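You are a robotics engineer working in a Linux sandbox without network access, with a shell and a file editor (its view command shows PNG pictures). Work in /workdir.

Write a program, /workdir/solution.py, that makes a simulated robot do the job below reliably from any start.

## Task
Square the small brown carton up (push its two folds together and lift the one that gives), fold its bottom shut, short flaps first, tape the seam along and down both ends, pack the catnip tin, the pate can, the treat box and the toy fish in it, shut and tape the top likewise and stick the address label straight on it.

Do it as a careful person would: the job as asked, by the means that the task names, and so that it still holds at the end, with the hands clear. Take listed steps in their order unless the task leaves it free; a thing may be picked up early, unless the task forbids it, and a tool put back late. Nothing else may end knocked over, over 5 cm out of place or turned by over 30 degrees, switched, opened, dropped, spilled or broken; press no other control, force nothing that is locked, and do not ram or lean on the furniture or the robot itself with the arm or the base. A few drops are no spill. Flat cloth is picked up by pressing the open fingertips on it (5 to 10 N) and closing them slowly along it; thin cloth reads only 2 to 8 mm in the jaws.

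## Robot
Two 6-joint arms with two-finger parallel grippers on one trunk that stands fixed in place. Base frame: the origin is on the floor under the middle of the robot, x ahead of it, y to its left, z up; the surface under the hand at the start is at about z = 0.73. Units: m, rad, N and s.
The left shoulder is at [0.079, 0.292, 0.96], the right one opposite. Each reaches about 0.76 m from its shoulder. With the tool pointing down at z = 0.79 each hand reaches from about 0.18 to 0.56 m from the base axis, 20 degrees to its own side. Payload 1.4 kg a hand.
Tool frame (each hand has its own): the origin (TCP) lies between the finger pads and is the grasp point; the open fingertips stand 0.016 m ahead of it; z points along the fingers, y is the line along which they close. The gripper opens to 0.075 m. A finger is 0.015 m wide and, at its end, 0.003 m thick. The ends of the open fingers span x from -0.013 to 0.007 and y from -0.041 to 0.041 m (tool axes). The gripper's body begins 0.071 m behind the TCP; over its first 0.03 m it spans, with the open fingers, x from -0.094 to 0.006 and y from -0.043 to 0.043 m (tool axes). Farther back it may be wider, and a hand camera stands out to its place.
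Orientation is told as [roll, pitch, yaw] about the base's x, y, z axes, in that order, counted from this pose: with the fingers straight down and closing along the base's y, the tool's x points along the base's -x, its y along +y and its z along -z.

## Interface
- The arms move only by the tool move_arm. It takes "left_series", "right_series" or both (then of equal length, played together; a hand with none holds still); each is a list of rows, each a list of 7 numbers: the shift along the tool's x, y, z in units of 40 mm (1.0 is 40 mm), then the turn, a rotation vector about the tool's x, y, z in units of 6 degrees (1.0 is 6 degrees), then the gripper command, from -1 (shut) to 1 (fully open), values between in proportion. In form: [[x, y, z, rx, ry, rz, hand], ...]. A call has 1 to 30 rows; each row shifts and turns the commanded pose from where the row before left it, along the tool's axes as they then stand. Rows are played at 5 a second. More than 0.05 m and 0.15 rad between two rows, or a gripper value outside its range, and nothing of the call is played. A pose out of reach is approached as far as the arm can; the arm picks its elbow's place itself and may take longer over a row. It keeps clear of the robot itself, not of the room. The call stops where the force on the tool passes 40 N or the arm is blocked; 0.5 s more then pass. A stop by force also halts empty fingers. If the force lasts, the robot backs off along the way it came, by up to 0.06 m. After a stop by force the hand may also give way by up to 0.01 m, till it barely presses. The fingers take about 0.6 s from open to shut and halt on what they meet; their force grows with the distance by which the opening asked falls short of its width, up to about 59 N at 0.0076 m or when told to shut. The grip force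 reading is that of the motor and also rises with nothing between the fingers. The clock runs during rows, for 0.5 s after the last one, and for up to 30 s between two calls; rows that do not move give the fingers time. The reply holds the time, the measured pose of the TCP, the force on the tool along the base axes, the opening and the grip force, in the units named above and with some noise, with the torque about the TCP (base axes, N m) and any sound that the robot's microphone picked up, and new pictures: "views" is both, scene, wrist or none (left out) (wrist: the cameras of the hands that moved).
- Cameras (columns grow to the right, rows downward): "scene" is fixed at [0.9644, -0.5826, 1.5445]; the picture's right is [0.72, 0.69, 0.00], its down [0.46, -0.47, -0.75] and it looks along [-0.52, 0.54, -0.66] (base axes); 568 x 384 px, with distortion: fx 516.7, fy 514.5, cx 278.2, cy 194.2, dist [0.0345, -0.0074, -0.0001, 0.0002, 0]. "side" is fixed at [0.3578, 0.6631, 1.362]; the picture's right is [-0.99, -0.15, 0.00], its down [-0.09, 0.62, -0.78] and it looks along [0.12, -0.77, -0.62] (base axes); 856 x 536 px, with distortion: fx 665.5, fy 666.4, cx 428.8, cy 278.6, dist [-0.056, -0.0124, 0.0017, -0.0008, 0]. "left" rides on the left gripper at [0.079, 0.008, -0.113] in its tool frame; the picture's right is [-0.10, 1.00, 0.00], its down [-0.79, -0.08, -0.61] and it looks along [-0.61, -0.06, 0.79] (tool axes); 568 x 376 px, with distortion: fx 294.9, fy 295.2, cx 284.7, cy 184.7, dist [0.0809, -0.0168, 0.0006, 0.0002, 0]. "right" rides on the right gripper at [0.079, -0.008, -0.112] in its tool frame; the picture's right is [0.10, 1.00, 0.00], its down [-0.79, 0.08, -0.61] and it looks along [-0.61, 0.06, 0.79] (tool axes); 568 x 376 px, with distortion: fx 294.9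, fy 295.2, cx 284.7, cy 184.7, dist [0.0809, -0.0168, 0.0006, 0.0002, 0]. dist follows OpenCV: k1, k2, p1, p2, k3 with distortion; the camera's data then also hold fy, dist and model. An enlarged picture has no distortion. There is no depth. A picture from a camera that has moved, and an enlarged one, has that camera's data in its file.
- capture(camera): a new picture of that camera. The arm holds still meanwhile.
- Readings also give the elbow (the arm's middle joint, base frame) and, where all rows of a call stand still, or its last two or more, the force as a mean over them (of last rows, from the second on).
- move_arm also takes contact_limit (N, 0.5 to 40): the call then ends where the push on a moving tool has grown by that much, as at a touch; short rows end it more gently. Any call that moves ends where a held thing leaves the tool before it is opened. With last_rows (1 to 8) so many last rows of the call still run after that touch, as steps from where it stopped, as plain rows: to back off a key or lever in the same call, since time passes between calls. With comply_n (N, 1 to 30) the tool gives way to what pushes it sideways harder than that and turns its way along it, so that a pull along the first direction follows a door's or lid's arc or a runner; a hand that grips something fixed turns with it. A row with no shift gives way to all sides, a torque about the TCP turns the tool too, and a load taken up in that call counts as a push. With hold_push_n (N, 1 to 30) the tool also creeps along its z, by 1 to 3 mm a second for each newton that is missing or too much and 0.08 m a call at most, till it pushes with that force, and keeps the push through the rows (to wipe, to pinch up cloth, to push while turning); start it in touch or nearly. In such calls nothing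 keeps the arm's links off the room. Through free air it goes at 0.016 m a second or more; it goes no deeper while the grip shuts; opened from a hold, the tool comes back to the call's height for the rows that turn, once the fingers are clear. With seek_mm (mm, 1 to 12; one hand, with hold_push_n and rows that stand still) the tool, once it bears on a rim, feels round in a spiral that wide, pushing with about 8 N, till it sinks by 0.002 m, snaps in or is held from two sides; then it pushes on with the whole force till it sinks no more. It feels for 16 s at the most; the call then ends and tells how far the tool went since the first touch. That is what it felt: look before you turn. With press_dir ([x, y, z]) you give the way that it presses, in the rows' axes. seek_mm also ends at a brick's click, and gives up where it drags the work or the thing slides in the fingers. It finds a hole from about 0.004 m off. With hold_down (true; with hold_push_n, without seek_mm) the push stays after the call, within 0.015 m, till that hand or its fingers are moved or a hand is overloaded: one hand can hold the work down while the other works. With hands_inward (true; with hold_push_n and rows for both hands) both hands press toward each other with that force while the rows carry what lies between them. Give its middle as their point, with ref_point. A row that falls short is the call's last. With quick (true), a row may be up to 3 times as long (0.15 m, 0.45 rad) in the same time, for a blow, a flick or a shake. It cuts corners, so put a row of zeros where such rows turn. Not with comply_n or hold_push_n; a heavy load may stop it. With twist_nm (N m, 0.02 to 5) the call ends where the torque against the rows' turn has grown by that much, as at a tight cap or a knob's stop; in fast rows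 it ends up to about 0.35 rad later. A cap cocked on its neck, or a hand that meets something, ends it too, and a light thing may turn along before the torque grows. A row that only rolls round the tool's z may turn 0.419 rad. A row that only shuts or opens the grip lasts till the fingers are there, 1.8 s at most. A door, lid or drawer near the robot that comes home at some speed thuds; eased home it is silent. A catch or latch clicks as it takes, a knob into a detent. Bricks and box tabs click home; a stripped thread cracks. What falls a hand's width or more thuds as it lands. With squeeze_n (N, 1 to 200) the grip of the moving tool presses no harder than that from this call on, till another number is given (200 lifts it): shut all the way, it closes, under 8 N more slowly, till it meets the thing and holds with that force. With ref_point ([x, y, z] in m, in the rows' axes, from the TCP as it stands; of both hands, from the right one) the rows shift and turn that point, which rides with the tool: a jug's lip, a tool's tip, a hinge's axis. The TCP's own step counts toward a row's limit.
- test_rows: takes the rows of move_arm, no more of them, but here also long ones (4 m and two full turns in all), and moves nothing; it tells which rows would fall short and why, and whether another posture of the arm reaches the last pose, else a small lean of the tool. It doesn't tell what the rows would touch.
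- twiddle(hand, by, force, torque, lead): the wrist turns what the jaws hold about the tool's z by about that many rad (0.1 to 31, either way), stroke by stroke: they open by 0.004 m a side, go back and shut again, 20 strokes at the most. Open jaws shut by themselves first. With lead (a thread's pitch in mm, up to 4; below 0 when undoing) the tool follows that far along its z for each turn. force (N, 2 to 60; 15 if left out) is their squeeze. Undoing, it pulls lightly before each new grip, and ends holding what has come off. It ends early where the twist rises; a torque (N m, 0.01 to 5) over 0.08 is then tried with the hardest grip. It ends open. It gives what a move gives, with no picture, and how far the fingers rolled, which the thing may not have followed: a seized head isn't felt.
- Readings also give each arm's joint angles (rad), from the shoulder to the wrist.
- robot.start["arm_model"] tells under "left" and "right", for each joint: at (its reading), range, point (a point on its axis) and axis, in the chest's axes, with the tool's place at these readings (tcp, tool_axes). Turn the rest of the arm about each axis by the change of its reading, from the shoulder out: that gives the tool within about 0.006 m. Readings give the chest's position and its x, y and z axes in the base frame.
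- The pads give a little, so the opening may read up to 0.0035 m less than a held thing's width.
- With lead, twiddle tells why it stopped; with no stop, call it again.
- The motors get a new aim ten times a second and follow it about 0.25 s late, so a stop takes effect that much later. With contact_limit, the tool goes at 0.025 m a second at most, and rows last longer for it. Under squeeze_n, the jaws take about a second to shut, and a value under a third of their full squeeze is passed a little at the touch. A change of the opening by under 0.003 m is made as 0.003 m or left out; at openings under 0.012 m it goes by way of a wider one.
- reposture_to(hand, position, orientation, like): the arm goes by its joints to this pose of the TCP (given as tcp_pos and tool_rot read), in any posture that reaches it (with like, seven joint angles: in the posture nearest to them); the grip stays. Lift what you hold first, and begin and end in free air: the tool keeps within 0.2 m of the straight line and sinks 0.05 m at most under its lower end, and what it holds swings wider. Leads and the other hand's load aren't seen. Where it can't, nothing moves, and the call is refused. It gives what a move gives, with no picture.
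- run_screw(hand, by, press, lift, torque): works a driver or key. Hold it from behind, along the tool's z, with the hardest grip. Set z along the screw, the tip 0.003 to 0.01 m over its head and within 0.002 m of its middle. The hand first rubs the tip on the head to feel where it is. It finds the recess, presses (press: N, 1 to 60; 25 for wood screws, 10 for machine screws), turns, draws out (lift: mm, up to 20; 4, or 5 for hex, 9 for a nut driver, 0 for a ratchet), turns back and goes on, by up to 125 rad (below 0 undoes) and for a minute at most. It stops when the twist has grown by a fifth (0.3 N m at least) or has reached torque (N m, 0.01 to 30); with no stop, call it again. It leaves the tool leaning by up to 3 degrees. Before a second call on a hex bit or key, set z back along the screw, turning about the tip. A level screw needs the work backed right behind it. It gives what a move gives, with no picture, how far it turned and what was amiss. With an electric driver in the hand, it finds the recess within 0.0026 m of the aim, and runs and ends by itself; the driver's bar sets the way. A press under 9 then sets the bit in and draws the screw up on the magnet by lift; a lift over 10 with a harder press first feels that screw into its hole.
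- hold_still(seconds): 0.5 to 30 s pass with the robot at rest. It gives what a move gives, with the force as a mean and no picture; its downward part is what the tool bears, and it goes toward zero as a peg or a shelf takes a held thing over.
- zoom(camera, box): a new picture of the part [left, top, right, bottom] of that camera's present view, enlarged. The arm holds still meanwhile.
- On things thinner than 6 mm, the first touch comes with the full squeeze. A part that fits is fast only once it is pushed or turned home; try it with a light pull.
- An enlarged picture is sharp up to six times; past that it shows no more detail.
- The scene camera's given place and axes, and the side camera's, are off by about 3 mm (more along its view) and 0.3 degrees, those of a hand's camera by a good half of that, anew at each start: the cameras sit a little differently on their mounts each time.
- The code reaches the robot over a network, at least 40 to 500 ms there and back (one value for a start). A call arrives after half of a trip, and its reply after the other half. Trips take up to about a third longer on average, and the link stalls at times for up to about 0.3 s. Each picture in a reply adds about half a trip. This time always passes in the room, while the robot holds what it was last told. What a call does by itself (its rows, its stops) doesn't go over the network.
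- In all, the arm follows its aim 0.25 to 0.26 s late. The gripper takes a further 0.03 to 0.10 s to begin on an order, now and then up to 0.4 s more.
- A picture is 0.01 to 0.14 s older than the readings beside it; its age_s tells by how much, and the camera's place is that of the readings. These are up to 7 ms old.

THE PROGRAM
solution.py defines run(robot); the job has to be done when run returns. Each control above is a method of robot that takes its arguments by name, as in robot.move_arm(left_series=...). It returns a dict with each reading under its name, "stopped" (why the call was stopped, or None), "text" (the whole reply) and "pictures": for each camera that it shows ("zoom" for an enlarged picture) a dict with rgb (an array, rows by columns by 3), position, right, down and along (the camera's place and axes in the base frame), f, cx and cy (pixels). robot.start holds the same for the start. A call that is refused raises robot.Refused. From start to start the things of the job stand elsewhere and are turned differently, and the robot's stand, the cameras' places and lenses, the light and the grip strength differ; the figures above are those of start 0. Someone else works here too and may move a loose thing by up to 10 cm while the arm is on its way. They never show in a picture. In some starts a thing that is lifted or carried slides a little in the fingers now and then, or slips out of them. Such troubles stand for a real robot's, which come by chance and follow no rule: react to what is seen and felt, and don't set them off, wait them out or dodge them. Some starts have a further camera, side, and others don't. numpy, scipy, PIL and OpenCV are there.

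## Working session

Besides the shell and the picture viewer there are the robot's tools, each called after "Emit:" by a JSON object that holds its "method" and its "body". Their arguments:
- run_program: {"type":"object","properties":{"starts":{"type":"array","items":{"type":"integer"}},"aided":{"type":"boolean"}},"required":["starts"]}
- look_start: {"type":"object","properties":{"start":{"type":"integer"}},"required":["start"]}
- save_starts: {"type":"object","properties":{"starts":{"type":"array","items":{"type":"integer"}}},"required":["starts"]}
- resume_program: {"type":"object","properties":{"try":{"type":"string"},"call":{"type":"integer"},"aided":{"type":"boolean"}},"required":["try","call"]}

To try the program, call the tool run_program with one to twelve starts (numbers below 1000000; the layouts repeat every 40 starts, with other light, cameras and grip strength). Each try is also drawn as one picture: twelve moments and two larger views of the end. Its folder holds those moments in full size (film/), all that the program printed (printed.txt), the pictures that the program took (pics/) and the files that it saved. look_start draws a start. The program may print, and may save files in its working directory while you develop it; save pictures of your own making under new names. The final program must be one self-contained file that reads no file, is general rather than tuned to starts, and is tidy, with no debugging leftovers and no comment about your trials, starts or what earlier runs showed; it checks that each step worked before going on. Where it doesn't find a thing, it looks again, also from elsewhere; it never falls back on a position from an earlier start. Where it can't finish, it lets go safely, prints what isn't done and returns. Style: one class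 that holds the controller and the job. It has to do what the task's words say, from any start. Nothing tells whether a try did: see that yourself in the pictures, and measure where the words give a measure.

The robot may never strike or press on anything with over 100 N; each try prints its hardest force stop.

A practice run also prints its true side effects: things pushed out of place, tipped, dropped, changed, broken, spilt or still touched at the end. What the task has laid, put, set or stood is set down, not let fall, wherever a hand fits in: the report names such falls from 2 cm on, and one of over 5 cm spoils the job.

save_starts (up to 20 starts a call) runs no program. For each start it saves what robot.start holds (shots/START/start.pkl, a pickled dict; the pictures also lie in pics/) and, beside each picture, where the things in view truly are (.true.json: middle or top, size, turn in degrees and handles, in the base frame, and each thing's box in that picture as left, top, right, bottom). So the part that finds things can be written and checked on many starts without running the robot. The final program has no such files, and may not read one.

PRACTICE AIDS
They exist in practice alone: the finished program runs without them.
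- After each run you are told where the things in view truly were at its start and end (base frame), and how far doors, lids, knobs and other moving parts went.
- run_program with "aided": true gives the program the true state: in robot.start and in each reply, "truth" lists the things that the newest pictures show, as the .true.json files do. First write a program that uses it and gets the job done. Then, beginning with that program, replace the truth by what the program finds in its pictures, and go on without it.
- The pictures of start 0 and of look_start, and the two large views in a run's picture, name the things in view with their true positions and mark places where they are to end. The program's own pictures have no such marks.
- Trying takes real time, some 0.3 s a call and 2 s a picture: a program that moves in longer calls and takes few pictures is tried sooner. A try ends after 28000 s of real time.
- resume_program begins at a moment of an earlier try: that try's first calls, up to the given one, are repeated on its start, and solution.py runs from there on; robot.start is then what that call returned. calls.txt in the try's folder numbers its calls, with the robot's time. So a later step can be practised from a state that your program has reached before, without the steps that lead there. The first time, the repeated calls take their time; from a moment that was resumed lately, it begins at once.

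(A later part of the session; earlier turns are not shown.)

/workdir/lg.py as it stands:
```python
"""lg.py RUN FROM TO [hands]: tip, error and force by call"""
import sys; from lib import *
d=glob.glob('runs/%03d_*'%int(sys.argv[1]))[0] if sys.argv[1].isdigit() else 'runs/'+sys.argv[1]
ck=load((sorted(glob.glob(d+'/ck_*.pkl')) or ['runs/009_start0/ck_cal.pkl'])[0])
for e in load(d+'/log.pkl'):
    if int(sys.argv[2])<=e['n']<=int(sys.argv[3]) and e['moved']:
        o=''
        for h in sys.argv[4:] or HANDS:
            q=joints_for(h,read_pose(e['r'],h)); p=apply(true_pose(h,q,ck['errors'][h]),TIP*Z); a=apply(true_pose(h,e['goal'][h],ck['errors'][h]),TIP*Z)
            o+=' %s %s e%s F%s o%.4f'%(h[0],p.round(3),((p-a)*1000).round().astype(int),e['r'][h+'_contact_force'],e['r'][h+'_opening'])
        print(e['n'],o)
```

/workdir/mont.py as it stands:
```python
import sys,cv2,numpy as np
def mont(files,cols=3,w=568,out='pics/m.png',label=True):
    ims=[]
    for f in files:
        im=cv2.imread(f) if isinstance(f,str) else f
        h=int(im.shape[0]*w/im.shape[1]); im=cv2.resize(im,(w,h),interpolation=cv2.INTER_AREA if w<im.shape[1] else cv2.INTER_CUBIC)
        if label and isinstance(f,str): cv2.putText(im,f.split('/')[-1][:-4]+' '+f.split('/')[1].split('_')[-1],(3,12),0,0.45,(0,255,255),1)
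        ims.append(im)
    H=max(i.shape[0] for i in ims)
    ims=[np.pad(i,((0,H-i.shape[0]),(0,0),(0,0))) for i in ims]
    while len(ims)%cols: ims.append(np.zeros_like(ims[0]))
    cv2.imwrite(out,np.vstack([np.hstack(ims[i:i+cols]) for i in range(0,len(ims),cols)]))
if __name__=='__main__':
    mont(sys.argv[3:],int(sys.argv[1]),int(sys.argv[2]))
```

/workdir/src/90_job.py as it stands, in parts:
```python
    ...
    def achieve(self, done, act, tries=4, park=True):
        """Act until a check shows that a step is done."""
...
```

Emit:
{"method": "run_program", "body": {"starts": [1,2,6,8,10,15,22,26], "aided": true}}

```text
start 1: the program ran to its end; ended at 1287 s after 462 calls; force stops 0; side effects: kitten carton left top is still touched; picture: runs/063_start1/film.png
truly, at the start (base frame, m): small brown carton middle [0.414, 0.192, 0.734], turned -65.0 degrees; catnip tin middle [0.577, -0.064, 0.75], turned 78.0 degrees; small brown carton inside top [0.373, 0.174, 0.81], turned -65.0 degrees; pate can middle [0.325, -0.091, 0.747], turned -22.0 degrees; treat box middle [0.442, -0.146, 0.748], turned 96.0 degrees; toy fish middle [0.295, -0.219, 0.743], turned -39.0 degrees; address label middle [0.565, -0.2, 0.807], turned -79.0 degrees; small brown carton left bottom flap middle [0.324, 0.184, 0.74], turned to 0.0 degrees (shut 90.0, open 0.0); small brown carton front bottom flap middle [0.333, 0.155, 0.734], turned to 0.0 degrees (shut 90.0, open 0.0); small brown carton left wall middle [0.401, 0.22, 0.74], turned to 2.0 degrees (shut 90.0, open 0.0); small brown carton left top flap middle [0.478, 0.255, 0.74], turned to 0.0 degrees (shut 90.0, open 0.0); small brown carton front top flap middle [0.495, 0.23, 0.734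], turned to 0.0 degrees (shut 90.0, open 0.0); small brown carton back bottom flap middle [0.396, 0.019, 0.743], turned to 0.0 degrees (shut 90.0, open 0.0); small brown carton back wall middle [0.476, 0.056, 0.743], turned to 178.0 degrees (shut 90.0, open 0.0); small brown carton right bottom flap middle [0.412, -0.007, 0.736], turned to -0.0 degrees (shut 90.0, open 0.0); small brown carton right wall middle [0.489, 0.029, 0.736], turned to 2.0 degrees (shut 90.0, open 0.0)
truly, at the end (base frame, m): small brown carton middle [0.516, 0.264, 1.15], turned 20.0 degrees; catnip tin middle [0.432, -0.512, 0.748], turned 51.0 degrees; small brown carton inside top [0.538, 0.183, 1.179], turned 20.0 degrees; pate can middle [0.375, -0.368, 0.745], turned -51.0 degrees; treat box middle [0.307, -0.55, 0.746], turned 67.0 degrees; toy fish middle [0.337, -0.455, 0.741], turned -41.0 degrees; address label middle [0.565, -0.2, 0.807], turned -79.0 degrees; small brown carton left top flap middle [0.382, 0.229, 1.229], turned to -10.9 degrees (shut 90.0, open 0.0); small brown carton left wall middle [0.425, 0.177, 1.179], turned to 87.7 degrees (shut 90.0, open 0.0); small brown carton back top flap middle [0.488, 0.221, 1.319], turned to 1.3 degrees (shut 90.0, open 0.0); small brown carton front top flap middle [0.478, 0.323, 1.205], turned to -1.3 degrees (shut 90.0, open 0.0); small brown carton left bottom flap middle [0.478, 0.162, 1.16], turned to 93.5 degrees (shut 90.0, open 0.0); small brown carton back wall middle [0.526, 0.162, 1.265], turned to 92.3 degrees (shut 90.0, open 0.0); small brown carton back bottom flap middle [0.547, 0.155, 1.205], turned to 89.8 degrees (shut 90.0, open 0.0); small brown carton front bottom flap middle [0.539, 0.205, 1.146],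 turned to 89.8 degrees (shut 90.0, open 0.0); small brown carton right top flap middle [0.582, 0.305, 1.289], turned to -2.1 degrees (shut 90.0, open 0.0)
truly, parts that move: small brown carton left bottom flap turns from 90 (shut) to 0 (open) degrees: 0 at the start, 0 to 160.4 on the way, 93.5 at the end; small brown carton front bottom flap turns from 90 (shut) to 0 (open) degrees: 0 at the start, -3 to 90.5 on the way, 89.8 at the end; small brown carton left wall turns from 90 (shut) to 0 (open) degrees: 2 at the start, 2 to 135 on the way, 87.7 at the end; small brown carton left top flap turns from 90 (shut) to 0 (open) degrees: 0 at the start, -12.6 to 1.3 on the way, -10.9 at the end; small brown carton front top flap turns from 90 (shut) to 0 (open) degrees: 0 at the start, -1.9 to 4.7 on the way, -1.3 at the end; small brown carton back bottom flap turns from 90 (shut) to 0 (open) degrees: 0 at the start, -13.9 to 90.5 on the way, 89.8 at the end; small brown carton back wall turns from 90 (shut) to 0 (open) degrees: 178 at the start, 45 to 178 on the way, 92.3 at the end; small brown carton right bottom flap turns from 90 (shut) to 0 (open) degrees: -0 at the start, -0 to 161.5 on the way, 94.6 at the end

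start 2: the program ran to its end; ended at 949 s after 435 calls; force stops 0; side effects: none; picture: runs/063_start2/film.png
truly, at the start (base frame, m): small brown carton middle [0.445, 0.078, 0.734], turned -99.0 degrees; catnip tin middle [0.372, -0.208, 0.75], turned -87.0 degrees; small brown carton inside top [0.401, 0.085, 0.81], turned -99.0 degrees; pate can middle [0.292, -0.332, 0.747], turned 6.0 degrees; treat box middle [0.445, -0.271, 0.748], turned 17.0 degrees; toy fish middle [0.374, -0.374, 0.743], turned -131.0 degrees; address label middle [0.592, -0.35, 0.807], turned -67.0 degrees; small brown carton back bottom flap middle [0.333, -0.056, 0.743], turned to 0.0 degrees (shut 90.0, open 0.0); small brown carton front bottom flap middle [0.357, 0.092, 0.734], turned to 0.0 degrees (shut 90.0, open 0.0); small brown carton right bottom flap middle [0.333, -0.086, 0.736], turned to -0.0 degrees (shut 90.0, open 0.0); small brown carton left bottom flap middle [0.366, 0.121, 0.74], turned to 0.0 degrees (shut 90.0, open 0.0); small brown carton back wall middle [0.421, -0.07, 0.743], turned to 178.0 degrees (shut 90.0, open 0.0); small brown carton right wall middle [0.416, -0.1, 0.736], turned to 2.0 degrees (shut 90.0, open 0.0); small brown carton left wall middle [0.45, 0.108, 0.74], turned to 2.0 degrees (shut 90.0, open 0.0); small brown carton back top flap middle [0.509, -0.084, 0.743], turned to 0.0 degrees (shut 90.0, open 0.0); small brown carton front top flap middle [0.533, 0.064, 0.734], turned to 0.0 degrees (shut 90.0, open 0.0)
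truly, at the end (base frame, m): small brown carton middle [0.358, 0.205, 0.858], turned -164.0 degrees; catnip tin middle [0.421, -0.459, 0.748], turned -83.0 degrees; small brown carton inside top [0.379, 0.132, 0.903], turned -164.0 degrees; pate can middle [0.33, -0.486, 0.745], turned 6.0 degrees; treat box middle [0.358, -0.576, 0.746], turned 103.0 degrees; toy fish middle [0.374, -0.374, 0.743], turned -131.0 degrees; address label middle [0.592, -0.35, 0.807], turned -67.0 degrees; small brown carton front bottom flap middle [0.366, 0.176, 0.932], turned to 53.1 degrees (shut 90.0, open 0.0); small brown carton back bottom flap middle [0.393, 0.058, 0.947], turned to 3.2 degrees (shut 90.0, open 0.0); small brown carton left bottom flap middle [0.441, 0.151, 0.901], turned to 96.3 degrees (shut 90.0, open 0.0); small brown carton right bottom flap middle [0.309, 0.11, 0.9], turned to 98.0 degrees (shut 90.0, open 0.0); small brown carton left wall middle [0.478, 0.16, 0.858], turned to 87.4 degrees (shut 90.0, open 0.0)
truly, parts that move: small brown carton back bottom flap turns from 90 (shut) to 0 (open) degrees: 0 at the start, -27.4 to 19.1 on the way, 3.2 at the end; small brown carton front bottom flap turns from 90 (shut) to 0 (open) degrees: 0 at the start, -2.6 to 90.5 on the way, 53.1 at the end; small brown carton right bottom flap turns from 90 (shut) to 0 (open) degrees: -0 at the start, -0 to 163 on the way, 98 at the end; small brown carton left bottom flap turns from 90 (shut) to 0 (open) degrees: 0 at the start, 0 to 160 on the way, 96.3 at the end; small brown carton back wall turns from 90 (shut) to 0 (open) degrees: 178 at the start, 45.9 to 178 on the way, 92.6 at the end; small brown carton right wall turns from 90 (shut) to 0 (open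) degrees: 2 at the start, 2 to 89.3 on the way, 87.4 at the end; small brown carton left wall turns from 90 (shut) to 0 (open) degrees: 2 at the start, 2 to 134.1 on the way, 87.4 at the end; small brown carton back top flap turns from 90 (shut) to 0 (open) degrees: 0 at the start, -9.1 to 4.9 on the way, -1.4 at the end

start 6: the program ran to its end; ended at 934 s after 372 calls; force stops 0; side effects: kitten carton back bottom is still touched; picture: runs/063_start6/film.png
truly, at the start (base frame, m): small brown carton middle [0.488, 0.245, 0.734], turned -74.0 degrees; catnip tin middle [0.493, -0.072, 0.75], turned -105.0 degrees; small brown carton inside top [0.445, 0.232, 0.81], turned -74.0 degrees; pate can middle [0.446, -0.17, 0.747], turned 119.0 degrees; treat box middle [0.574, -0.106, 0.748], turned -1.0 degrees; toy fish middle [0.556, -0.197, 0.743], turned 142.0 degrees; address label middle [0.67, -0.085, 0.807], turned -76.0 degrees; small brown carton left bottom flap middle [0.398, 0.25, 0.74], turned to 0.0 degrees (shut 90.0, open 0.0); small brown carton front bottom flap middle [0.403, 0.22, 0.734], turned to 0.0 degrees (shut 90.0, open 0.0); small brown carton left wall middle [0.48, 0.274, 0.74], turned to 2.0 degrees (shut 90.0, open 0.0); small brown carton back bottom flap middle [0.444, 0.076, 0.743], turned to 0.0 degrees (shut 90.0, open 0.0); small brown carton right bottom flap middle [0.456, 0.048, 0.736], turned to -0.0 degrees (shut 90.0, open 0.0); small brown carton back wall middle [0.529, 0.1, 0.743], turned to 178.0 degrees (shut 90.0, open 0.0); small brown carton left top flap middle [0.562, 0.297, 0.74], turned to 0.0 degrees (shut 90.0, open 0.0); small brown carton front top flap middle [0.574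, 0.269, 0.734], turned to 0.0 degrees (shut 90.0, open 0.0); small brown carton right wall middle [0.537, 0.071, 0.736], turned to 2.0 degrees (shut 90.0, open 0.0)
truly, at the end (base frame, m): small brown carton middle [0.493, 0.181, 0.858], turned -163.0 degrees; catnip tin middle [0.434, -0.368, 0.748], turned -106.0 degrees; small brown carton inside top [0.515, 0.107, 0.903], turned -163.0 degrees; pate can middle [0.434, -0.463, 0.745], turned 118.0 degrees; treat box middle [0.557, -0.46, 0.746], turned -29.0 degrees; toy fish middle [0.435, -0.578, 0.741], turned 83.0 degrees; address label middle [0.67, -0.085, 0.807], turned -76.0 degrees; small brown carton front bottom flap middle [0.502, 0.152, 0.932], turned to 53.1 degrees (shut 90.0, open 0.0); small brown carton right bottom flap middle [0.452, 0.09, 0.903], turned to 93.9 degrees (shut 90.0, open 0.0); small brown carton back bottom flap middle [0.539, 0.051, 0.944], turned to 24.2 degrees (shut 90.0, open 0.0); small brown carton left bottom flap middle [0.585, 0.127, 0.9], turned to 97.7 degrees (shut 90.0, open 0.0); small brown carton right wall middle [0.416, 0.077, 0.858], turned to 92.1 degrees (shut 90.0, open 0.0); small brown carton back wall middle [0.543, 0.035, 0.858], turned to 87.9 degrees (shut 90.0, open 0.0); small brown carton left wall middle [0.62, 0.139, 0.858], turned to 92.1 degrees (shut 90.0, open 0.0); small brown carton front top flap middle [0.494, 0.178, 0.77], turned to 4.4 degrees (shut 90.0, open 0.0); small brown carton right top flap middle [0.416, 0.077, 0.773], turned to -0.0 degrees (shut 90.0, open 0.0)
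truly, parts that move: small brown carton left bottom flap turns from 90 (shut) to 0 (open) degrees: 0 at the start, 0 to 162.3 on the way, 97.7 at the end; small brown carton front bottom flap turns from 90 (shut) to 0 (open) degrees: 0 at the start, -3.4 to 90.6 on the way, 53.1 at the end; small brown carton left wall turns from 90 (shut) to 0 (open) degrees: 2 at the start, 2 to 135 on the way, 92.1 at the end; small brown carton back bottom flap turns from 90 (shut) to 0 (open) degrees: 0 at the start, -39.1 to 46.5 on the way, 24.2 at the end; small brown carton right bottom flap turns from 90 (shut) to 0 (open) degrees: -0 at the start, -0 to 155.8 on the way, 93.9 at the end; small brown carton back wall turns from 90 (shut) to 0 (open) degrees: 178 at the start, 45 to 178 on the way, 87.9 at the end; small brown carton left top flap turns from 90 (shut) to 0 (open) degrees: 0 at the start, 0 to 0 on the way, 0 at the end; small brown carton front top flap turns from 90 (shut) to 0 (open) degrees: 0 at the start, -0.1 to 16.8 on the way, 4.4 at the end

start 8: the program ran to its end; ended at 1128 s after 518 calls; force stops 0; side effects: kitten carton back bottom is still touched; craft tape gun is still touched; kitten carton back is still touched; picture: runs/063_start8/film.png
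truly, at the start (base frame, m): small brown carton middle [0.447, 0.085, 0.734], turned -76.0 degrees; catnip tin middle [0.478, -0.223, 0.75], turned -92.0 degrees; small brown carton inside top [0.404, 0.073, 0.81], turned -76.0 degrees; pate can middle [0.352, -0.28, 0.747], turned -25.0 degrees; treat box middle [0.719, -0.037, 0.748], turned -165.0 degrees; toy fish middle [0.551, -0.28, 0.743], turned 120.0 degrees; address label middle [0.644, -0.272, 0.807], turned -98.0 degrees; small brown carton back bottom flap middle [0.399, -0.083, 0.743], turned to 0.0 degrees (shut 90.0, open 0.0); small brown carton left bottom flap middle [0.357, 0.093, 0.74], turned to 0.0 degrees (shut 90.0, open 0.0); small brown carton front bottom flap middle [0.361, 0.062, 0.734], turned to 0.0 degrees (shut 90.0, open 0.0); small brown carton back wall middle [0.485, -0.061, 0.743], turned to 178.0 degrees (shut 90.0, open 0.0); small brown carton left wall middle [0.44, 0.114, 0.74], turned to 2.0 degrees (shut 90.0, open 0.0); small brown carton back top flap middle [0.571, -0.039, 0.743], turned to 0.0 degrees (shut 90.0, open 0.0); small brown carton left top flap middle [0.522, 0.135, 0.74], turned to 0.0 degrees (shut 90.0, open 0.0); small brown carton front top flap middle [0.533, 0.107, 0.734], turned to 0.0 degrees (shut 90.0, open 0.0); label feeder middle [0.669, -0.276, 0.769], turned -98.0 degrees
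truly, at the end (base frame, m): small brown carton middle [0.514, 0.176, 0.858], turned -168.0 degrees; catnip tin middle [0.385, -0.363, 0.748], turned -93.0 degrees; small brown carton inside top [0.53, 0.1, 0.903], turned -168.0 degrees; pate can middle [0.382, -0.457, 0.745], turned -25.0 degrees; treat box middle [0.472, -0.454, 0.746], turned -177.0 degrees; toy fish middle [0.386, -0.544, 0.741], turned 176.0 degrees; address label middle [0.644, -0.272, 0.807], turned -98.0 degrees; red tape gun middle [0.582, 0.127, 1.025], turned -164.0 degrees; small brown carton right bottom flap middle [0.459, 0.084, 0.898], turned to 100.5 degrees (shut 90.0, open 0.0); small brown carton back bottom flap middle [0.531, 0.061, 0.909], turned to 90.6 degrees (shut 90.0, open 0.0); small brown carton back wall middle [0.539, 0.024, 0.858], turned to 92.6 degrees (shut 90.0, open 0.0); small brown carton right wall middle [0.422, 0.078, 0.858], turned to 87.4 degrees (shut 90.0, open 0.0); small brown carton left bottom flap middle [0.594, 0.115, 0.9], turned to 97.5 degrees (shut 90.0, open 0.0); small brown carton front bottom flap middle [0.522, 0.138, 0.909], turned to 90.5 degrees (shut 90.0, open 0.0); small brown carton left wall middle [0.631, 0.121, 0.859], turned to 87.4 degrees (shut 90.0, open 0.0); small brown carton right top flap middle [0.422, 0.079, 0.774], turned to -0.0 degrees (shut 90.0, open 0.0)
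truly, parts that move: small brown carton back bottom flap turns from 90 (shut) to 0 (open) degrees: 0 at the start, -14.2 to 90.6 on the way, 90.6 at the end; small brown carton left bottom flap turns from 90 (shut) to 0 (open) degrees: 0 at the start, 0 to 161.9 on the way, 97.5 at the end; small brown carton front bottom flap turns from 90 (shut) to 0 (open) degrees: 0 at the start, -3 to 90.5 on the way, 90.5 at the end; small brown carton back wall turns from 90 (shut) to 0 (open) degrees: 178 at the start, 45 to 178 on the way, 92.6 at the end; small brown carton left wall turns from 90 (shut) to 0 (open) degrees: 2 at the start, 2 to 135 on the way, 87.4 at the end; small brown carton back top flap turns from 90 (shut) to 0 (open) degrees: 0 at the start, -2.3 to 6.3 on the way, 0.5 at the end; small brown carton left top flap turns from 90 (shut) to 0 (open) degrees: 0 at the start, -0.1 to 7.4 on the way, -0.1 at the end; small brown carton front top flap turns from 90 (shut) to 0 (open) degrees: 0 at the start, -0.3 to 12.5 on the way, -0.3 at the end

start 10: the program ran to its end; ended at 246 s after 111 calls; force stops 1, the hardest at 50 N; side effects: none; picture: runs/063_start10/film.png
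truly, at the start (base frame, m): small brown carton middle [0.483, 0.185, 0.734], turned -106.0 degrees; catnip tin middle [0.403, -0.113, 0.75], turned 77.0 degrees; small brown carton inside top [0.44, 0.197, 0.81], turned -106.0 degrees; pate can middle [0.391, -0.215, 0.747], turned 114.0 degrees; treat box middle [0.67, 0.013, 0.748], turned -162.0 degrees; toy fish middle [0.302, -0.079, 0.743], turned -103.0 degrees; address label middle [0.64, -0.14, 0.807], turned -84.0 degrees; small brown carton left bottom flap middle [0.41, 0.238, 0.74], turned to 0.0 degrees (shut 90.0, open 0.0); small brown carton front bottom flap middle [0.398, 0.21, 0.734], turned to 0.0 degrees (shut 90.0, open 0.0); small brown carton left wall middle [0.491, 0.214, 0.74], turned to 2.0 degrees (shut 90.0, open 0.0); small brown carton back bottom flap middle [0.355, 0.066, 0.743], turned to 0.0 degrees (shut 90.0, open 0.0); small brown carton right bottom flap middle [0.351, 0.036, 0.736], turned to -0.0 degrees (shut 90.0, open 0.0); small brown carton right wall middle [0.432, 0.012, 0.736], turned to 2.0 degrees (shut 90.0, open 0.0); small brown carton back wall middle [0.441, 0.041, 0.743], turned to 178.0 degrees (shut 90.0, open 0.0); small brown carton left top flap middle [0.573, 0.19, 0.74], turned to 0.0 degrees (shut 90.0, open 0.0); small brown carton front top flap middle [0.568, 0.16, 0.734], turned to 0.0 degrees (shut 90.0, open 0.0)
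truly, at the end (base frame, m): small brown carton middle [0.449, 0.167, 0.734], turned -98.0 degrees; catnip tin middle [0.336, -0.335, 0.748], turned 76.0 degrees; small brown carton inside top [0.405, 0.174, 0.81], turned -98.0 degrees; pate can middle [0.427, -0.456, 0.745], turned -160.0 degrees; treat box middle [0.672, 0.012, 0.748], turned -163.0 degrees; toy fish middle [0.335, -0.455, 0.741], turned -101.0 degrees; address label middle [0.64, -0.14, 0.807], turned -84.0 degrees; small brown carton back top flap middle [0.515, 0.006, 0.743], turned to 0.5 degrees (shut 90.0, open 0.0); small brown carton front top flap middle [0.537, 0.155, 0.734], turned to 1.1 degrees (shut 90.0, open 0.0); label feeder middle [0.666, -0.138, 0.769], turned -84.0 degrees; small brown carton back wall middle [0.427, 0.019, 0.743], turned to 178.0 degrees (shut 90.0, open 0.0); small brown carton right wall middle [0.423, -0.011, 0.736], turned to 2.0 degrees (shut 90.0, open 0.0); small brown carton left top flap middle [0.537, 0.185, 0.741], turned to -1.0 degrees (shut 90.0, open 0.0); small brown carton left wall middle [0.453, 0.197, 0.74], turned to 2.0 degrees (shut 90.0, open 0.0); small brown carton right bottom flap middle [0.339, 0.002, 0.736], turned to 0.2 degrees (shut 90.0, open 0.0); small brown carton back bottom flap middle [0.339, 0.032, 0.743], turned to 0.0 degrees (shut 90.0, open 0.0)
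truly, parts that move: small brown carton left bottom flap turns from 90 (shut) to 0 (open) degrees: 0 at the start, 0 to 0.1 on the way, 0.1 at the end; small brown carton front bottom flap turns from 90 (shut) to 0 (open) degrees: 0 at the start, 0 to 0.2 on the way, 0.2 at the end; small brown carton left wall turns from 90 (shut) to 0 (open) degrees: 2 at the start, 2 to 2 on the way, 2 at the end; small brown carton back bottom flap turns from 90 (shut) to 0 (open) degrees: 0 at the start, 0 to 0 on the way, 0 at the end; small brown carton right bottom flap turns from 90 (shut) to 0 (open) degrees: -0 at the start, -0 to 0.2 on the way, 0.2 at the end; small brown carton right wall turns from 90 (shut) to 0 (open) degrees: 2 at the start, 2 to 2 on the way, 2 at the end; small brown carton back wall turns from 90 (shut) to 0 (open) degrees: 178 at the start, 178 to 178 on the way, 178 at the end; small brown carton left top flap turns from 90 (shut) to 0 (open) degrees: 0 at the start, -1.3 to 0 on the way, -1 at the end

start 15: the program ran to its end; ended at 1009 s after 455 calls; force stops 2, the hardest at 40 N; side effects: kitten carton back bottom is still touched; kitten carton front bottom is still touched; picture: runs/063_start15/film.png
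truly, at the start (base frame, m): small brown carton middle [0.438, 0.264, 0.734], turned 172.0 degrees; catnip tin middle [0.25, -0.158, 0.75], turned 12.0 degrees; small brown carton inside top [0.444, 0.309, 0.81], turned 172.0 degrees; pate can middle [0.434, 0.088, 0.747], turned 86.0 degrees; treat box middle [0.351, -0.162, 0.748], turned 148.0 degrees; toy fish middle [0.236, -0.017, 0.743], turned -99.0 degrees; address label middle [0.49, -0.09, 0.807], turned -90.0 degrees; small brown carton back wall middle [0.289, 0.285, 0.743], turned to 178.0 degrees (shut 90.0, open 0.0); small brown carton back top flap middle [0.277, 0.197, 0.743], turned to 0.0 degrees (shut 90.0, open 0.0); small brown carton right top flap middle [0.248, 0.205, 0.736], turned to -0.0 degrees (shut 90.0, open 0.0); small brown carton back bottom flap middle [0.302, 0.373, 0.743], turned to 0.0 degrees (shut 90.0, open 0.0); label feeder middle [0.516, -0.09, 0.769], turned -90.0 degrees; small brown carton front top flap middle [0.426, 0.176, 0.734], turned to 0.0 degrees (shut 90.0, open 0.0); small brown carton left wall middle [0.468, 0.26, 0.74], turned to 2.0 degrees (shut 90.0, open 0.0); small brown carton left top flap middle [0.456, 0.176, 0.74], turned to 0.0 degrees (shut 90.0, open 0.0); small brown carton front bottom flap middle [0.45, 0.352, 0.734], turned to 0.0 degrees (shut 90.0, open 0.0)
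truly, at the end (base frame, m): small brown carton middle [0.35, 0.141, 0.854], turned -146.0 degrees; catnip tin middle [0.356, -0.458, 0.748], turned 12.0 degrees; small brown carton inside top [0.392, 0.078, 0.901], turned -146.0 degrees; treat box middle [0.263, -0.422, 0.746], turned 177.0 degrees; toy fish middle [0.389, -0.37, 0.741], turned 175.0 degrees; address label middle [0.49, -0.09, 0.807], turned -90.0 degrees; small brown carton back bottom flap middle [0.439, -0.003, 0.943], turned to -27.4 degrees (shut 90.0, open 0.0); small brown carton front bottom flap middle [0.371, 0.11, 0.906], turned to 90.5 degrees (shut 90.0, open 0.0); small brown carton right bottom flap middle [0.333, 0.036, 0.897], turned to 99.5 degrees (shut 90.0, open 0.0); small brown carton back wall middle [0.43, 0.009, 0.858], turned to 92.6 degrees (shut 90.0, open 0.0); small brown carton left bottom flap middle [0.446, 0.116, 0.898], turned to 97.6 degrees (shut 90.0, open 0.0); small brown carton right wall middle [0.302, 0.015, 0.856], turned to 87.4 degrees (shut 90.0, open 0.0); small brown carton left wall middle [0.479, 0.135, 0.856], turned to 87.4 degrees (shut 90.0, open 0.0); small brown carton back top flap middle [0.434, 0.004, 0.769], turned to -6.8 degrees (shut 90.0, open 0.0); small brown carton front top flap middle [0.358, 0.129, 0.768], turned to 18.8 degrees (shut 90.0, open 0.0); small brown carton right top flap middle [0.303, 0.014, 0.771], turned to 0.3 degrees (shut 90.0, open 0.0)
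truly, parts that move: small brown carton back wall turns from 90 (shut) to 0 (open) degrees: 178 at the start, 45.4 to 178 on the way, 92.6 at the end; small brown carton back top flap turns from 90 (shut) to 0 (open) degrees: 0 at the start, -6.8 to 6.8 on the way, -6.8 at the end; small brown carton right top flap turns from 90 (shut) to 0 (open) degrees: -0 at the start, -0.1 to 0.3 on the way, 0.3 at the end; small brown carton back bottom flap turns from 90 (shut) to 0 (open) degrees: 0 at the start, -37.2 to 19.7 on the way, -27.4 at the end; small brown carton front top flap turns from 90 (shut) to 0 (open) degrees: 0 at the start, -3.6 to 18.8 on the way, 18.8 at the end; small brown carton left wall turns from 90 (shut) to 0 (open) degrees: 2 at the start, 2 to 134.6 on the way, 87.4 at the end; small brown carton left top flap turns from 90 (shut) to 0 (open) degrees: 0 at the start, 0 to 0.1 on the way, 0.1 at the end; small brown carton front bottom flap turns from 90 (shut) to 0 (open) degrees: 0 at the start, -3.2 to 90.6 on the way, 90.5 at the end

start 22: the program ran to its end; ended at 1037 s after 408 calls; force stops 0; side effects: kitten carton back bottom is still touched; picture: runs/063_start22/film.png
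truly, at the start (base frame, m): small brown carton middle [0.367, 0.069, 0.734], turned -100.0 degrees; catnip tin middle [0.253, -0.225, 0.75], turned -23.0 degrees; small brown carton inside top [0.323, 0.077, 0.81], turned -100.0 degrees; pate can middle [0.333, -0.253, 0.747], turned -15.0 degrees; treat box middle [0.52, -0.175, 0.748], turned 89.0 degrees; toy fish middle [0.433, -0.327, 0.743], turned 84.0 degrees; address label middle [0.528, -0.309, 0.807], turned -77.0 degrees; small brown carton left bottom flap middle [0.288, 0.113, 0.74], turned to 0.0 degrees (shut 90.0, open 0.0); small brown carton left wall middle [0.372, 0.099, 0.74], turned to 2.0 degrees (shut 90.0, open 0.0); small brown carton front bottom flap middle [0.279, 0.084, 0.734], turned to 0.0 degrees (shut 90.0, open 0.0); small brown carton left top flap middle [0.456, 0.085, 0.74], turned to 0.0 degrees (shut 90.0, open 0.0); small brown carton front top flap middle [0.455, 0.054, 0.734], turned to 0.0 degrees (shut 90.0, open 0.0); small brown carton back bottom flap middle [0.254, -0.064, 0.743], turned to 0.0 degrees (shut 90.0, open 0.0); small brown carton back wall middle [0.342, -0.079, 0.743], turned to 178.0 degrees (shut 90.0, open 0.0); small brown carton back top flap middle [0.43, -0.094, 0.743], turned to 0.0 degrees (shut 90.0, open 0.0); red tape gun middle [0.409, 0.28, 0.761], turned 0.0 degrees
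truly, at the end (base frame, m): small brown carton middle [0.445, -0.156, 1.077], turned -82.0 degrees; catnip tin middle [0.345, -0.451, 0.748], turned -17.0 degrees; small brown carton inside top [0.418, -0.155, 1.161], turned -82.0 degrees; pate can middle [0.432, -0.456, 0.745], turned -14.0 degrees; treat box middle [0.464, -0.573, 0.746], turned 146.0 degrees; toy fish middle [0.341, -0.543, 0.741], turned 177.0 degrees; address label middle [0.528, -0.309, 0.807], turned -77.0 degrees; small brown carton back bottom flap middle [0.394, -0.161, 1.252], turned to -9.0 degrees (shut 90.0, open 0.0); small brown carton back wall middle [0.478, -0.151, 1.227], turned to 92.6 degrees (shut 90.0, open 0.0); small brown carton right bottom flap middle [0.431, -0.227, 1.165], turned to 97.2 degrees (shut 90.0, open 0.0); small brown carton front bottom flap middle [0.38, -0.162, 1.122], turned to 52.7 degrees (shut 90.0, open 0.0); small brown carton left bottom flap middle [0.412, -0.09, 1.156], turned to 97.8 degrees (shut 90.0, open 0.0); small brown carton right wall middle [0.476, -0.259, 1.157], turned to 87.4 degrees (shut 90.0, open 0.0); small brown carton left wall middle [0.448, -0.048, 1.147], turned to 87.4 degrees (shut 90.0, open 0.0); small brown carton back top flap middle [0.565, -0.141, 1.208], turned to -0.6 degrees (shut 90.0, open 0.0); small brown carton right top flap middle [0.558, -0.249, 1.138], turned to 0.2 degrees (shut 90.0, open 0.0)
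truly, parts that move: small brown carton left bottom flap turns from 90 (shut) to 0 (open) degrees: 0 at the start, 0 to 163.3 on the way, 97.8 at the end; small brown carton left wall turns from 90 (shut) to 0 (open) degrees: 2 at the start, 2 to 131 on the way, 87.4 at the end; small brown carton front bottom flap turns from 90 (shut) to 0 (open) degrees: 0 at the start, -5.7 to 90.9 on the way, 52.7 at the end; small brown carton left top flap turns from 90 (shut) to 0 (open) degrees: 0 at the start, 0 to 0 on the way, -0 at the end; small brown carton front top flap turns from 90 (shut) to 0 (open) degrees: 0 at the start, -0.1 to 18.9 on the way, 8.1 at the end; small brown carton back bottom flap turns from 90 (shut) to 0 (open) degrees: 0 at the start, -27.9 to 16.6 on the way, -9 at the end; small brown carton back wall turns from 90 (shut) to 0 (open) degrees: 178 at the start, 49 to 178 on the way, 92.6 at the end; small brown carton back top flap turns from 90 (shut) to 0 (open) degrees: 0 at the start, -7.6 to 5 on the way, -0.6 at the end

start 26: the program ran to its end; ended at 739 s after 305 calls; force stops 3, the hardest at 42 N; side effects: kitten carton back bottom is still touched; craft tape gun is still touched; picture: runs/063_start26/film.png
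truly, at the start (base frame, m): small brown carton middle [0.328, 0.279, 0.734], turned -104.0 degrees; catnip tin middle [0.25, -0.118, 0.75], turned 22.0 degrees; small brown carton inside top [0.285, 0.29, 0.81], turned -104.0 degrees; pate can middle [0.337, -0.131, 0.747], turned -180.0 degrees; treat box middle [0.306, -0.028, 0.748], turned 82.0 degrees; toy fish middle [0.44, -0.181, 0.743], turned -172.0 degrees; address label middle [0.448, -0.07, 0.807], turned -99.0 degrees; small brown carton left wall middle [0.336, 0.308, 0.74], turned to 2.0 degrees (shut 90.0, open 0.0); small brown carton left bottom flap middle [0.253, 0.329, 0.74], turned to 0.0 degrees (shut 90.0, open 0.0); small brown carton front bottom flap middle [0.242, 0.301, 0.734], turned to 0.0 degrees (shut 90.0, open 0.0); small brown carton left top flap middle [0.418, 0.288, 0.74], turned to 0.0 degrees (shut 90.0, open 0.0); small brown carton front top flap middle [0.415, 0.258, 0.734], turned to 0.0 degrees (shut 90.0, open 0.0); small brown carton right wall middle [0.285, 0.104, 0.736], turned to 2.0 degrees (shut 90.0, open 0.0); small brown carton right top flap middle [0.367, 0.084, 0.736], turned to -0.0 degrees (shut 90.0, open 0.0); small brown carton back wall middle [0.292, 0.134, 0.743], turned to 178.0 degrees (shut 90.0, open 0.0); small brown carton back top flap middle [0.378, 0.112, 0.743], turned to 0.0 degrees (shut 90.0, open 0.0)
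truly, at the end (base frame, m): small brown carton middle [0.286, 0.34, 0.734], turned -91.0 degrees; catnip tin middle [0.354, -0.461, 0.748], turned 17.0 degrees; small brown carton inside top [0.241, 0.34, 0.811], turned -91.0 degrees; pate can middle [0.266, -0.449, 0.745], turned -178.0 degrees; treat box middle [0.355, -0.366, 0.746], turned 82.0 degrees; toy fish middle [0.363, -0.54, 0.741], turned -176.0 degrees; address label middle [0.448, -0.07, 0.807], turned -99.0 degrees; small brown carton left wall middle [0.287, 0.404, 0.799], turned to 55.5 degrees (shut 90.0, open 0.0); small brown carton right wall middle [0.283, 0.19, 0.797], turned to 55.5 degrees (shut 90.0, open 0.0); small brown carton left bottom flap middle [0.202, 0.406, 0.799], turned to -1.1 degrees (shut 90.0, open 0.0); small brown carton left top flap middle [0.372, 0.401, 0.798], turned to 1.5 degrees (shut 90.0, open 0.0); small brown carton right top flap middle [0.368, 0.189, 0.796], turned to 0.1 degrees (shut 90.0, open 0.0); small brown carton right bottom flap middle [0.198, 0.192, 0.797], turned to 0.2 degrees (shut 90.0, open 0.0); small brown carton back wall middle [0.284, 0.255, 0.861], turned to 124.5 degrees (shut 90.0, open 0.0); red tape gun middle [0.39, 0.482, 0.765], turned 2.0 degrees; small brown carton back top flap middle [0.373, 0.253, 0.862], turned to -0.8 degrees (shut 90.0, open 0.0)
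truly, parts that move: small brown carton left wall turns from 90 (shut) to 0 (open) degrees: 2 at the start, 2 to 110.4 on the way, 55.5 at the end; small brown carton left bottom flap turns from 90 (shut) to 0 (open) degrees: 0 at the start, -1.4 to 0.1 on the way, -1.1 at the end; small brown carton front bottom flap turns from 90 (shut) to 0 (open) degrees: 0 at the start, 0 to 2.9 on the way, 1 at the end; small brown carton left top flap turns from 90 (shut) to 0 (open) degrees: 0 at the start, 0 to 7.6 on the way, 1.5 at the end; small brown carton front top flap turns from 90 (shut) to 0 (open) degrees: 0 at the start, 0 to 1.4 on the way, 0.9 at the end; small brown carton right wall turns from 90 (shut) to 0 (open) degrees: 2 at the start, 2 to 110.4 on the way, 55.5 at the end; small brown carton right top flap turns from 90 (shut) to 0 (open) degrees: -0 at the start, -0 to 0.1 on the way, 0.1 at the end; small brown carton back wall turns from 90 (shut) to 0 (open) degrees: 178 at the start, 69.6 to 178 on the way, 124.5 at the end
```

```bash
cd /workdir; cat > sm.sh <<'E'
#!/bin/sh
# sm.sh RUN: one compact line per event of each start
for d in $(ls -d runs/$1_start* | sort -t t -k3 -n); do echo "== $d: $(grep DONE $d/notes.txt | tail -1)"; grep -E "TROUBLE|FAIL${2:+|$2}" $d/notes.txt | grep -v "too much" | sed -E 's/ (require|check_hold|send) <//g; s/ < achieve.*//; s/line [0-9]+, in //g; s/ < experiment < run//; s/^\[([0-9]+) [0-9]+s\]/\1/; s/TROUBLE //; s/; the commanded pose is now the measured one//' | cut -c1-${3:-170}; done
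E
sh sm.sh 063 BAD
```

```text
== runs/063_start1: [412 954s] DONE turn_over real 1304 cpu 81
160 BAD carton [0.43  0.013 0.811] yaw -113 up -0.00 shear 91 [0 0 0 0 0 0 0 0]
323 BAD the gun does not sit well in the hand
373 BAD carton [0.405 0.047 0.858] yaw 25 up 1.00 shear 90 [90 97 90 98  2  0  2  0]
427 the flap is not between the fingers pinch < spread_pair < spread_flaps
442 BAD the carton is not recognised
442 BAD carton [0.398 0.172 1.021] yaw -31 up 0.55 shear 92 [-1 -9  1 -2 90 90 90 90]
442 there is no place for the carton where the arms can work on it bring_carton < spread_flaps
458 BAD the carton is not recognised
458 BAD carton [0.515 0.208 1.207] yaw 20 up 0.62 shear 92 [  1  -2  -1 -11  90  90  90  90]
458 there is no place for the carton where the arms can work on it bring_carton < spread_flaps
== runs/063_start2: [272 658s] DONE turn_gun real 897 cpu 127
146 BAD carton [ 0.394 -0.061  0.811] yaw -96 up -0.00 shear 89 [0 0 0 0 0 0 0 1]
269 BAD the tape gun is nowhere to be seen
269 BAD tape gun [ 1. 10.  0.] 0.3 tilt 0
349 BAD carton [0.354 0.135 0.858] yaw 41 up 1.00 shear 87 [-13  96  52  98  -1   1   8   0]
388 a flap does not give fold < fold_pair < fold
424 a flap does not give fold < fold_pair < fold
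432 BAD carton [0.37  0.126 0.858] yaw 16 up 1.00 shear 87 [ 3 96 53 98 -1  1  8  0]
432 FAIL achieve < fold_long_flaps <run_path>.Trouble: a flap does not give
== runs/063_start6: [249 646s] DONE turn_gun real 844 cpu 88
71 BAD toy fish [6. 2. 0.] 1.2 tilt 0
147 BAD carton [0.452 0.072 0.811] yaw -91 up 0.00 shear 86 [0 0 0 0 0 0 0 0]
206 BAD carton [0.475 0.084 0.858] yaw 87 up 1.00 shear 89 [-1 98 -1 94  0  0  0  0]
247 BAD the tape gun is nowhere to be seen
350 the flap is not between the fingers pinch < shift_carton < carry
359 the flap is not between the fingers pinch < shift_carton < carry
368 the flap is not between the fingers pinch < shift_carton < carry
== runs/063_start8: [390 828s] DONE fold_long_flaps real 1101 cpu 96
121 BAD the treat box is nowhere to be seen
121 BAD treat box [84. 22.  0.] 22.4 tilt 0
162 BAD carton [0.366 0.037 0.738] yaw -143 up 0.00 shear 2 [0 0 0 0 0 0 0 0]
213 BAD carton [ 0.423 -0.006  0.811] yaw -102 up -0.00 shear 91 [0 0 0 0 0 0 0 1]
232 BAD carton [0.423 0.    0.858] yaw -91 up 1.00 shear 76 [0 0 0 1 0 0 1 0]
303 BAD tape gun [ -27. -244.    0.] 138.6 tilt 0
352 a flap does not give fold < fold_pair < fold
405 BAD the tape gun is nowhere to be seen
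418 BAD the gun does not sit well in the hand
437 the tape does not stick tape_seam
465 BAD the tape gun is nowhere to be seen
478 BAD the gun does not sit well in the hand
514 the tape has torn tape_seam
== runs/063_start10: [44 116s] DONE survey real 256 cpu 45
97 a move did not finish: stopped in row 1 (left hand): the arm was blocked (hand on something outside) stay < settle < pick_up < set_aside
101 a move did not finish: out of reach travel < pick_up < set_aside
107 a move did not finish: stopped in row 17 (left hand): the force on the tool passed its limit at 50 N (the readings are from after the stop) travel < pick_up < set_asi
== runs/063_start15: [304 705s] DONE turn_gun real 920 cpu 87
150 a move did not finish: stopped in row 2 (right hand): the force on the tool passed its limit at 40 N (the readings are from after the stop) stay < push_folds
169 a move did not finish: stopped in row 2 (right hand): the force on the tool passed its limit at 40 N (the readings are from after the stop) stay < push_folds
280 BAD carton [0.404 0.126 0.858] yaw 82 up 1.00 shear 88 [ -2  98  -2 100   1   0   0   0]
412 BAD carton [0.277 0.18  0.858] yaw 57 up 1.00 shear 87 [-18  98  53 100   0   0   9   0]
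451 a flap does not give fold < fold_pair < fold
== runs/063_start22: [301 698s] DONE turn_gun real 922 cpu 89
42 BAD catnip tin [ 80. -27.   0.] 0.0 tilt 0
53 the catnip tin is not in the hand travel < put_down < set_aside
60 BAD catnip tin [-191.  327.    2.] 0.0 tilt 0
82 the pate can is not in the hand travel < put_down < set_aside
297 BAD the tape gun is nowhere to be seen
297 BAD tape gun [-0. 12.  0.] 0.6 tilt 0
379 a flap does not give fold < fold_pair < fold
393 BAD the carton is not recognised
393 BAD carton [0.433 0.139 1.033] yaw 13 up 0.06 shear 87 [-12  98  53  97  -1   0   8   0]
393 there is no place for the carton where the arms can work on it bring_carton < fold
404 BAD carton [ 0.457 -0.159  1.152] yaw -82 up 0.22 shear 87 [53 97 -9 98  8  0 -1  0]
404 there is no place for the carton where the arms can work on it bring_carton < fold
== runs/063_start26: [116 252s] DONE clear_mat real 401 cpu 46
53 the catnip tin is not in the hand move < pick_up < set_aside
143 a move did not finish: stopped in row 2 (right hand): the force on the tool passed its limit at 40 N (the readings are from after the stop) stay < push_folds
212 a move did not finish: stopped in row 2 (right hand): the force on the tool passed its limit at 40 N (the readings are from after the stop) stay < push_folds
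301 a move did not finish: stopped in row 1 (left hand): the force on the tool passed its limit at 42 N (the readings are from after the stop) stay < settle < push_folds
```

```bash
cd /workdir; for s in 1 2 6 8 15 22; do echo == $s; awk '/DONE turn_gun/{f=1} /DONE fold_long/{f=0} f' runs/063_start$s/notes.txt | grep -E "fold |see carton|pick (place|straddle|left|right)" | sed -E 's/^\[([0-9]+) [0-9]+s\]/\1/' | cut -c1-110 | awk '/fold /{n++} n<=2' | tail -8; done; ls runs/063_start2/*.jpg | sed 's/.*\///' | tr '\n' ' '
```

```text
== 1
259 pick place 0.82 False [0.4  0.04] 0.4 now -5.53
269 see carton 0.73 [0.396 0.043 0.859] yaw 23 up 1 shear 87 [-3. 95. -3. 95.]
269 pick left 1 [0.75, 0.15]
269 pick right 1 [0.75, 0.35]
270 pick straddle left 0.65
285 fold 12 17 22 25 26 27 35 50 68 85 86
295 fold 10 16 23 38 56 73 87
305 see carton 0.76 [0.397 0.051 0.859] yaw 23 up 1 shear 90 [55. 96. 54. 95.]
== 2
287 pick straddle right 1
300 fold 15 19 23 28 41 56 69 86 88
311 fold 8 13 19 34 46 75 85
321 see carton 0.72 [0.377 0.092 0.859] yaw 33 up 1 shear 90 [-11.  99.  55.  95.]
321 pick place 0.82 False [0.408 0.04 ] 0.4 now 0.82
321 pick left 1 [0.75, 0.15]
321 pick right 1 [0.75, 0.55]
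322 pick straddle right 1
== 6
279 fold 11 15 19 21 27 41 54 67 87 87
288 fold 12 18 30 48 103 101
298 see carton 0.72 [0.415 0.105 0.859] yaw 42 up 1 shear 90 [-22.  99.  55.  92.]
298 pick place 0.82 False [0.452 0.04 ] 0.4 now 0.15
309 see carton 0.7 [0.456 0.038 0.859] yaw 21 up 1 shear 90 [-22. 101.  54.  92.]
309 pick left 1 [0.75, 0.15]
309 pick right 1 [0.75, 0.35]
310 pick straddle right 1
== 8
307 see carton 0.79 [ 0.428 -0.004  0.859] yaw 88 up 1 shear 87 [ -7.  97.  -1. 100.]
307 pick place 0.82 False [0.4  0.04] 0.4 now -6.16
317 see carton 0.76 [0.399 0.048 0.859] yaw 24 up 1 shear 87 [-7. 97. -1. 99.]
317 pick left 1 [0.75, 0.15]
317 pick right 0.64 [0.75, 0.25]
318 pick straddle right 1
331 fold 13 15 18 21 32 49 64 77 86
352 fold 7 12 16 31 40 45 45 45 46 45 44 44 44 44 44 44 44 44
== 15
319 pick straddle right 0.96
330 fold 13 19 25 37 55 73 88
341 fold 10 15 22 30 39 47 84 87
351 see carton 0.72 [0.368 0.088 0.859] yaw 31 up 1 shear 90 [-15.  96.  57.  95.]
351 pick place 0.77 False [0.4  0.04] 0.55 now 0.82
351 pick left 1 [0.75, 0.15]
351 pick right 0.9 [0.75, 0.35]
352 pick straddle right 1
== 22
317 pick straddle right 0.71
329 fold 13 16 20 23 35 54 71 88
341 fold 6 9 12 23 34 49 78 89
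351 see carton 0.72 [0.372 0.098 0.859] yaw 32 up 1 shear 90 [-15. 103.  55.  95.]
351 pick place 0.82 False [0.4  0.04] 0.4 now 0.82
351 pick left 1 [0.75, 0.15]
351 pick right 1 [0.75, 0.55]
352 pick straddle right 1
s0155_pinch_side.jpg s0157_mid_side.jpg s0159_up_side.jpg s0179_fold2_side.jpg s0199_crease_side.jpg s0301_fold1_side.jpg s0313_fold2_side.jpg s0329_fold1_side.jpg s0340_fold2_side.jpg s0368_fold1_side.jpg s0389_trouble_side.jpg s0404_fold1_side.jpg s0425_trouble_side.jpg s0434_end_scene.jpg s0435_end_side.jpg 
```

```bash
cd /workdir; d=runs/063_start2; python3 mont.py 2 640 $d/s0301* $d/s0313* runs/063_start1/*fold1* $(ls runs/063_start1/*fold2* | tail -1); python3 lg.py 063_start2 289 311
```

```text
289  l [0.38  0.104 1.005] e[-1  1 -1] F[1.0, 0.3, 1.0] o0.0601 r [ 0.437 -0.032  0.948] e[-1 -2 -4] F[-0.7, 1.3, 1.5] o0.0598
290  l [0.38  0.104 1.005] e[-1  1 -1] F[0.5, 0.4, 1.7] o0.0601 r [ 0.44  -0.032  0.948] e[ 2 -1 -4] F[0.4, 0.9, 1.0] o0.0029
291  l [0.381 0.097 0.963] e[-3  4 -2] F[0.3, 0.5, 0.5] o0.0601 r [ 0.44  -0.032  0.948] e[ 2 -1 -4] F[0.6, 0.6, 1.8] o0.0029
292  l [0.393 0.077 0.966] e[0 2 3] F[-5.7, 5.1, 0.2] o0.0603 r [ 0.438 -0.029  0.949] e[ 0  2 -4] F[-1.9, -4.8, 2.7] o0.0029
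293  l [0.393 0.074 0.963] e[-3  8  3] F[1.0, 4.4, 5.5] o0.0603 r [ 0.438 -0.029  0.949] e[ 0  1 -4] F[-0.4, -5.7, 2.0] o0.0031
294  l [0.394 0.072 0.964] e[-3  8  5] F[-0.9, 5.2, 5.6] o0.0603 r [ 0.438 -0.03   0.948] e[ 0  1 -4] F[1.6, -4.3, 1.0] o0.0031
295  l [0.396 0.068 0.964] e[-2  7  6] F[-0.6, 6.2, 6.7] o0.0603 r [ 0.438 -0.03   0.948] e[ 0  1 -4] F[1.8, -4.9, 1.4] o0.0031
296  l [0.398 0.06  0.961] e[0 2 5] F[0.1, 4.9, 6.4] o0.0603 r [ 0.438 -0.03   0.948] e[ 0  1 -4] F[0.5, -4.9, 1.4] o0.0031
297  l [0.401 0.054 0.955] e[1 0 5] F[1.5, 3.0, 6.7] o0.0601 r [ 0.439 -0.03   0.948] e[ 0  0 -4] F[0.6, -4.1, 1.8] o0.0031
298  l [0.401 0.054 0.945] e[1 0 6] F[1.2, 0.5, 6.8] o0.0507 r [ 0.439 -0.031  0.949] e[ 1 -1 -4] F[-0.3, -2.3, 0.2] o0.0031
299  l [0.401 0.061 0.92 ] e[ 3 -1  0] F[0.4, -0.8, 7.2] o0.0252 r [ 0.439 -0.03   0.949] e[ 1  1 -4] F[0.6, 0.2, 1.7] o0.0029
300  l [0.4   0.064 0.917] e[ 3 -1 -1] F[2.1, -3.5, 6.7] o0.0198 r [ 0.44  -0.032  0.949] e[ 2 -1 -4] F[0.6, 1.2, 0.5] o0.0029
302  l [0.4   0.065 0.917] e[ 3 -1 -1] F[2.3, -2.5, 7.1] o0.0198 r [ 0.441 -0.033  0.949] e[ 3 -2 -4] F[-2.3, -1.3, -0.4] o0.0603
303  l [0.4   0.065 0.917] e[ 3  0 -1] F[2.3, -2.6, 7.4] o0.0198 r [ 0.432 -0.013  0.964] e[ 6 -2 -1] F[-4.7, -2.0, -2.7] o0.0603
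304  l [0.399 0.063 0.918] e[ 2 -2  0] F[0.7, 1.3, 6.6] o0.0200 r [0.422 0.005 0.965] e[ 3 -2  2] F[-1.4, -6.5, 1.2] o0.0606
305  l [0.398 0.063 0.918] e[ 1 -2  0] F[-0.2, 3.1, 6.6] o0.0200 r [0.419 0.009 0.964] e[ 4 -6  4] F[1.3, -7.0, 5.2] o0.0606
306  l [0.398 0.063 0.918] e[ 1 -2  1] F[0.0, 2.9, 7.0] o0.0200 r [0.418 0.012 0.962] e[ 4 -6  3] F[5.0, -4.6, 6.1] o0.0606
307  l [0.398 0.063 0.918] e[ 1 -2  0] F[1.5, 1.8, 5.2] o0.0203 r [0.414 0.021 0.961] e[2 0 4] F[4.7, -2.8, 5.2] o0.0606
308  l [0.397 0.063 0.917] e[ 0 -2 -1] F[0.7, 1.6, 5.8] o0.0203 r [0.412 0.021 0.951] e[ 4 -6 -2] F[4.3, -4.0, 3.7] o0.0606
309  l [0.398 0.064 0.916] e[ 1 -1 -2] F[-0.3, 1.0, 4.3] o0.0203 r [0.412 0.018 0.931] e[  6 -13 -15] F[2.4, -4.8, 3.6] o0.0606
310  l [0.395 0.065 0.919] e[-2  0  1] F[-0.9, 0.0, 2.3] o0.0203 r [0.421 0.007 0.916] e[  7 -15  -1] F[-0.4, -1.7, 2.7] o0.0195
311  l [0.393 0.068 0.916] e[-4  3 -2] F[-2.9, 3.8, 8.3] o0.0200 r [0.419 0.01  0.915] e[  5 -12  -2] F[3.5, -4.9, 13.3] o0.0200
```

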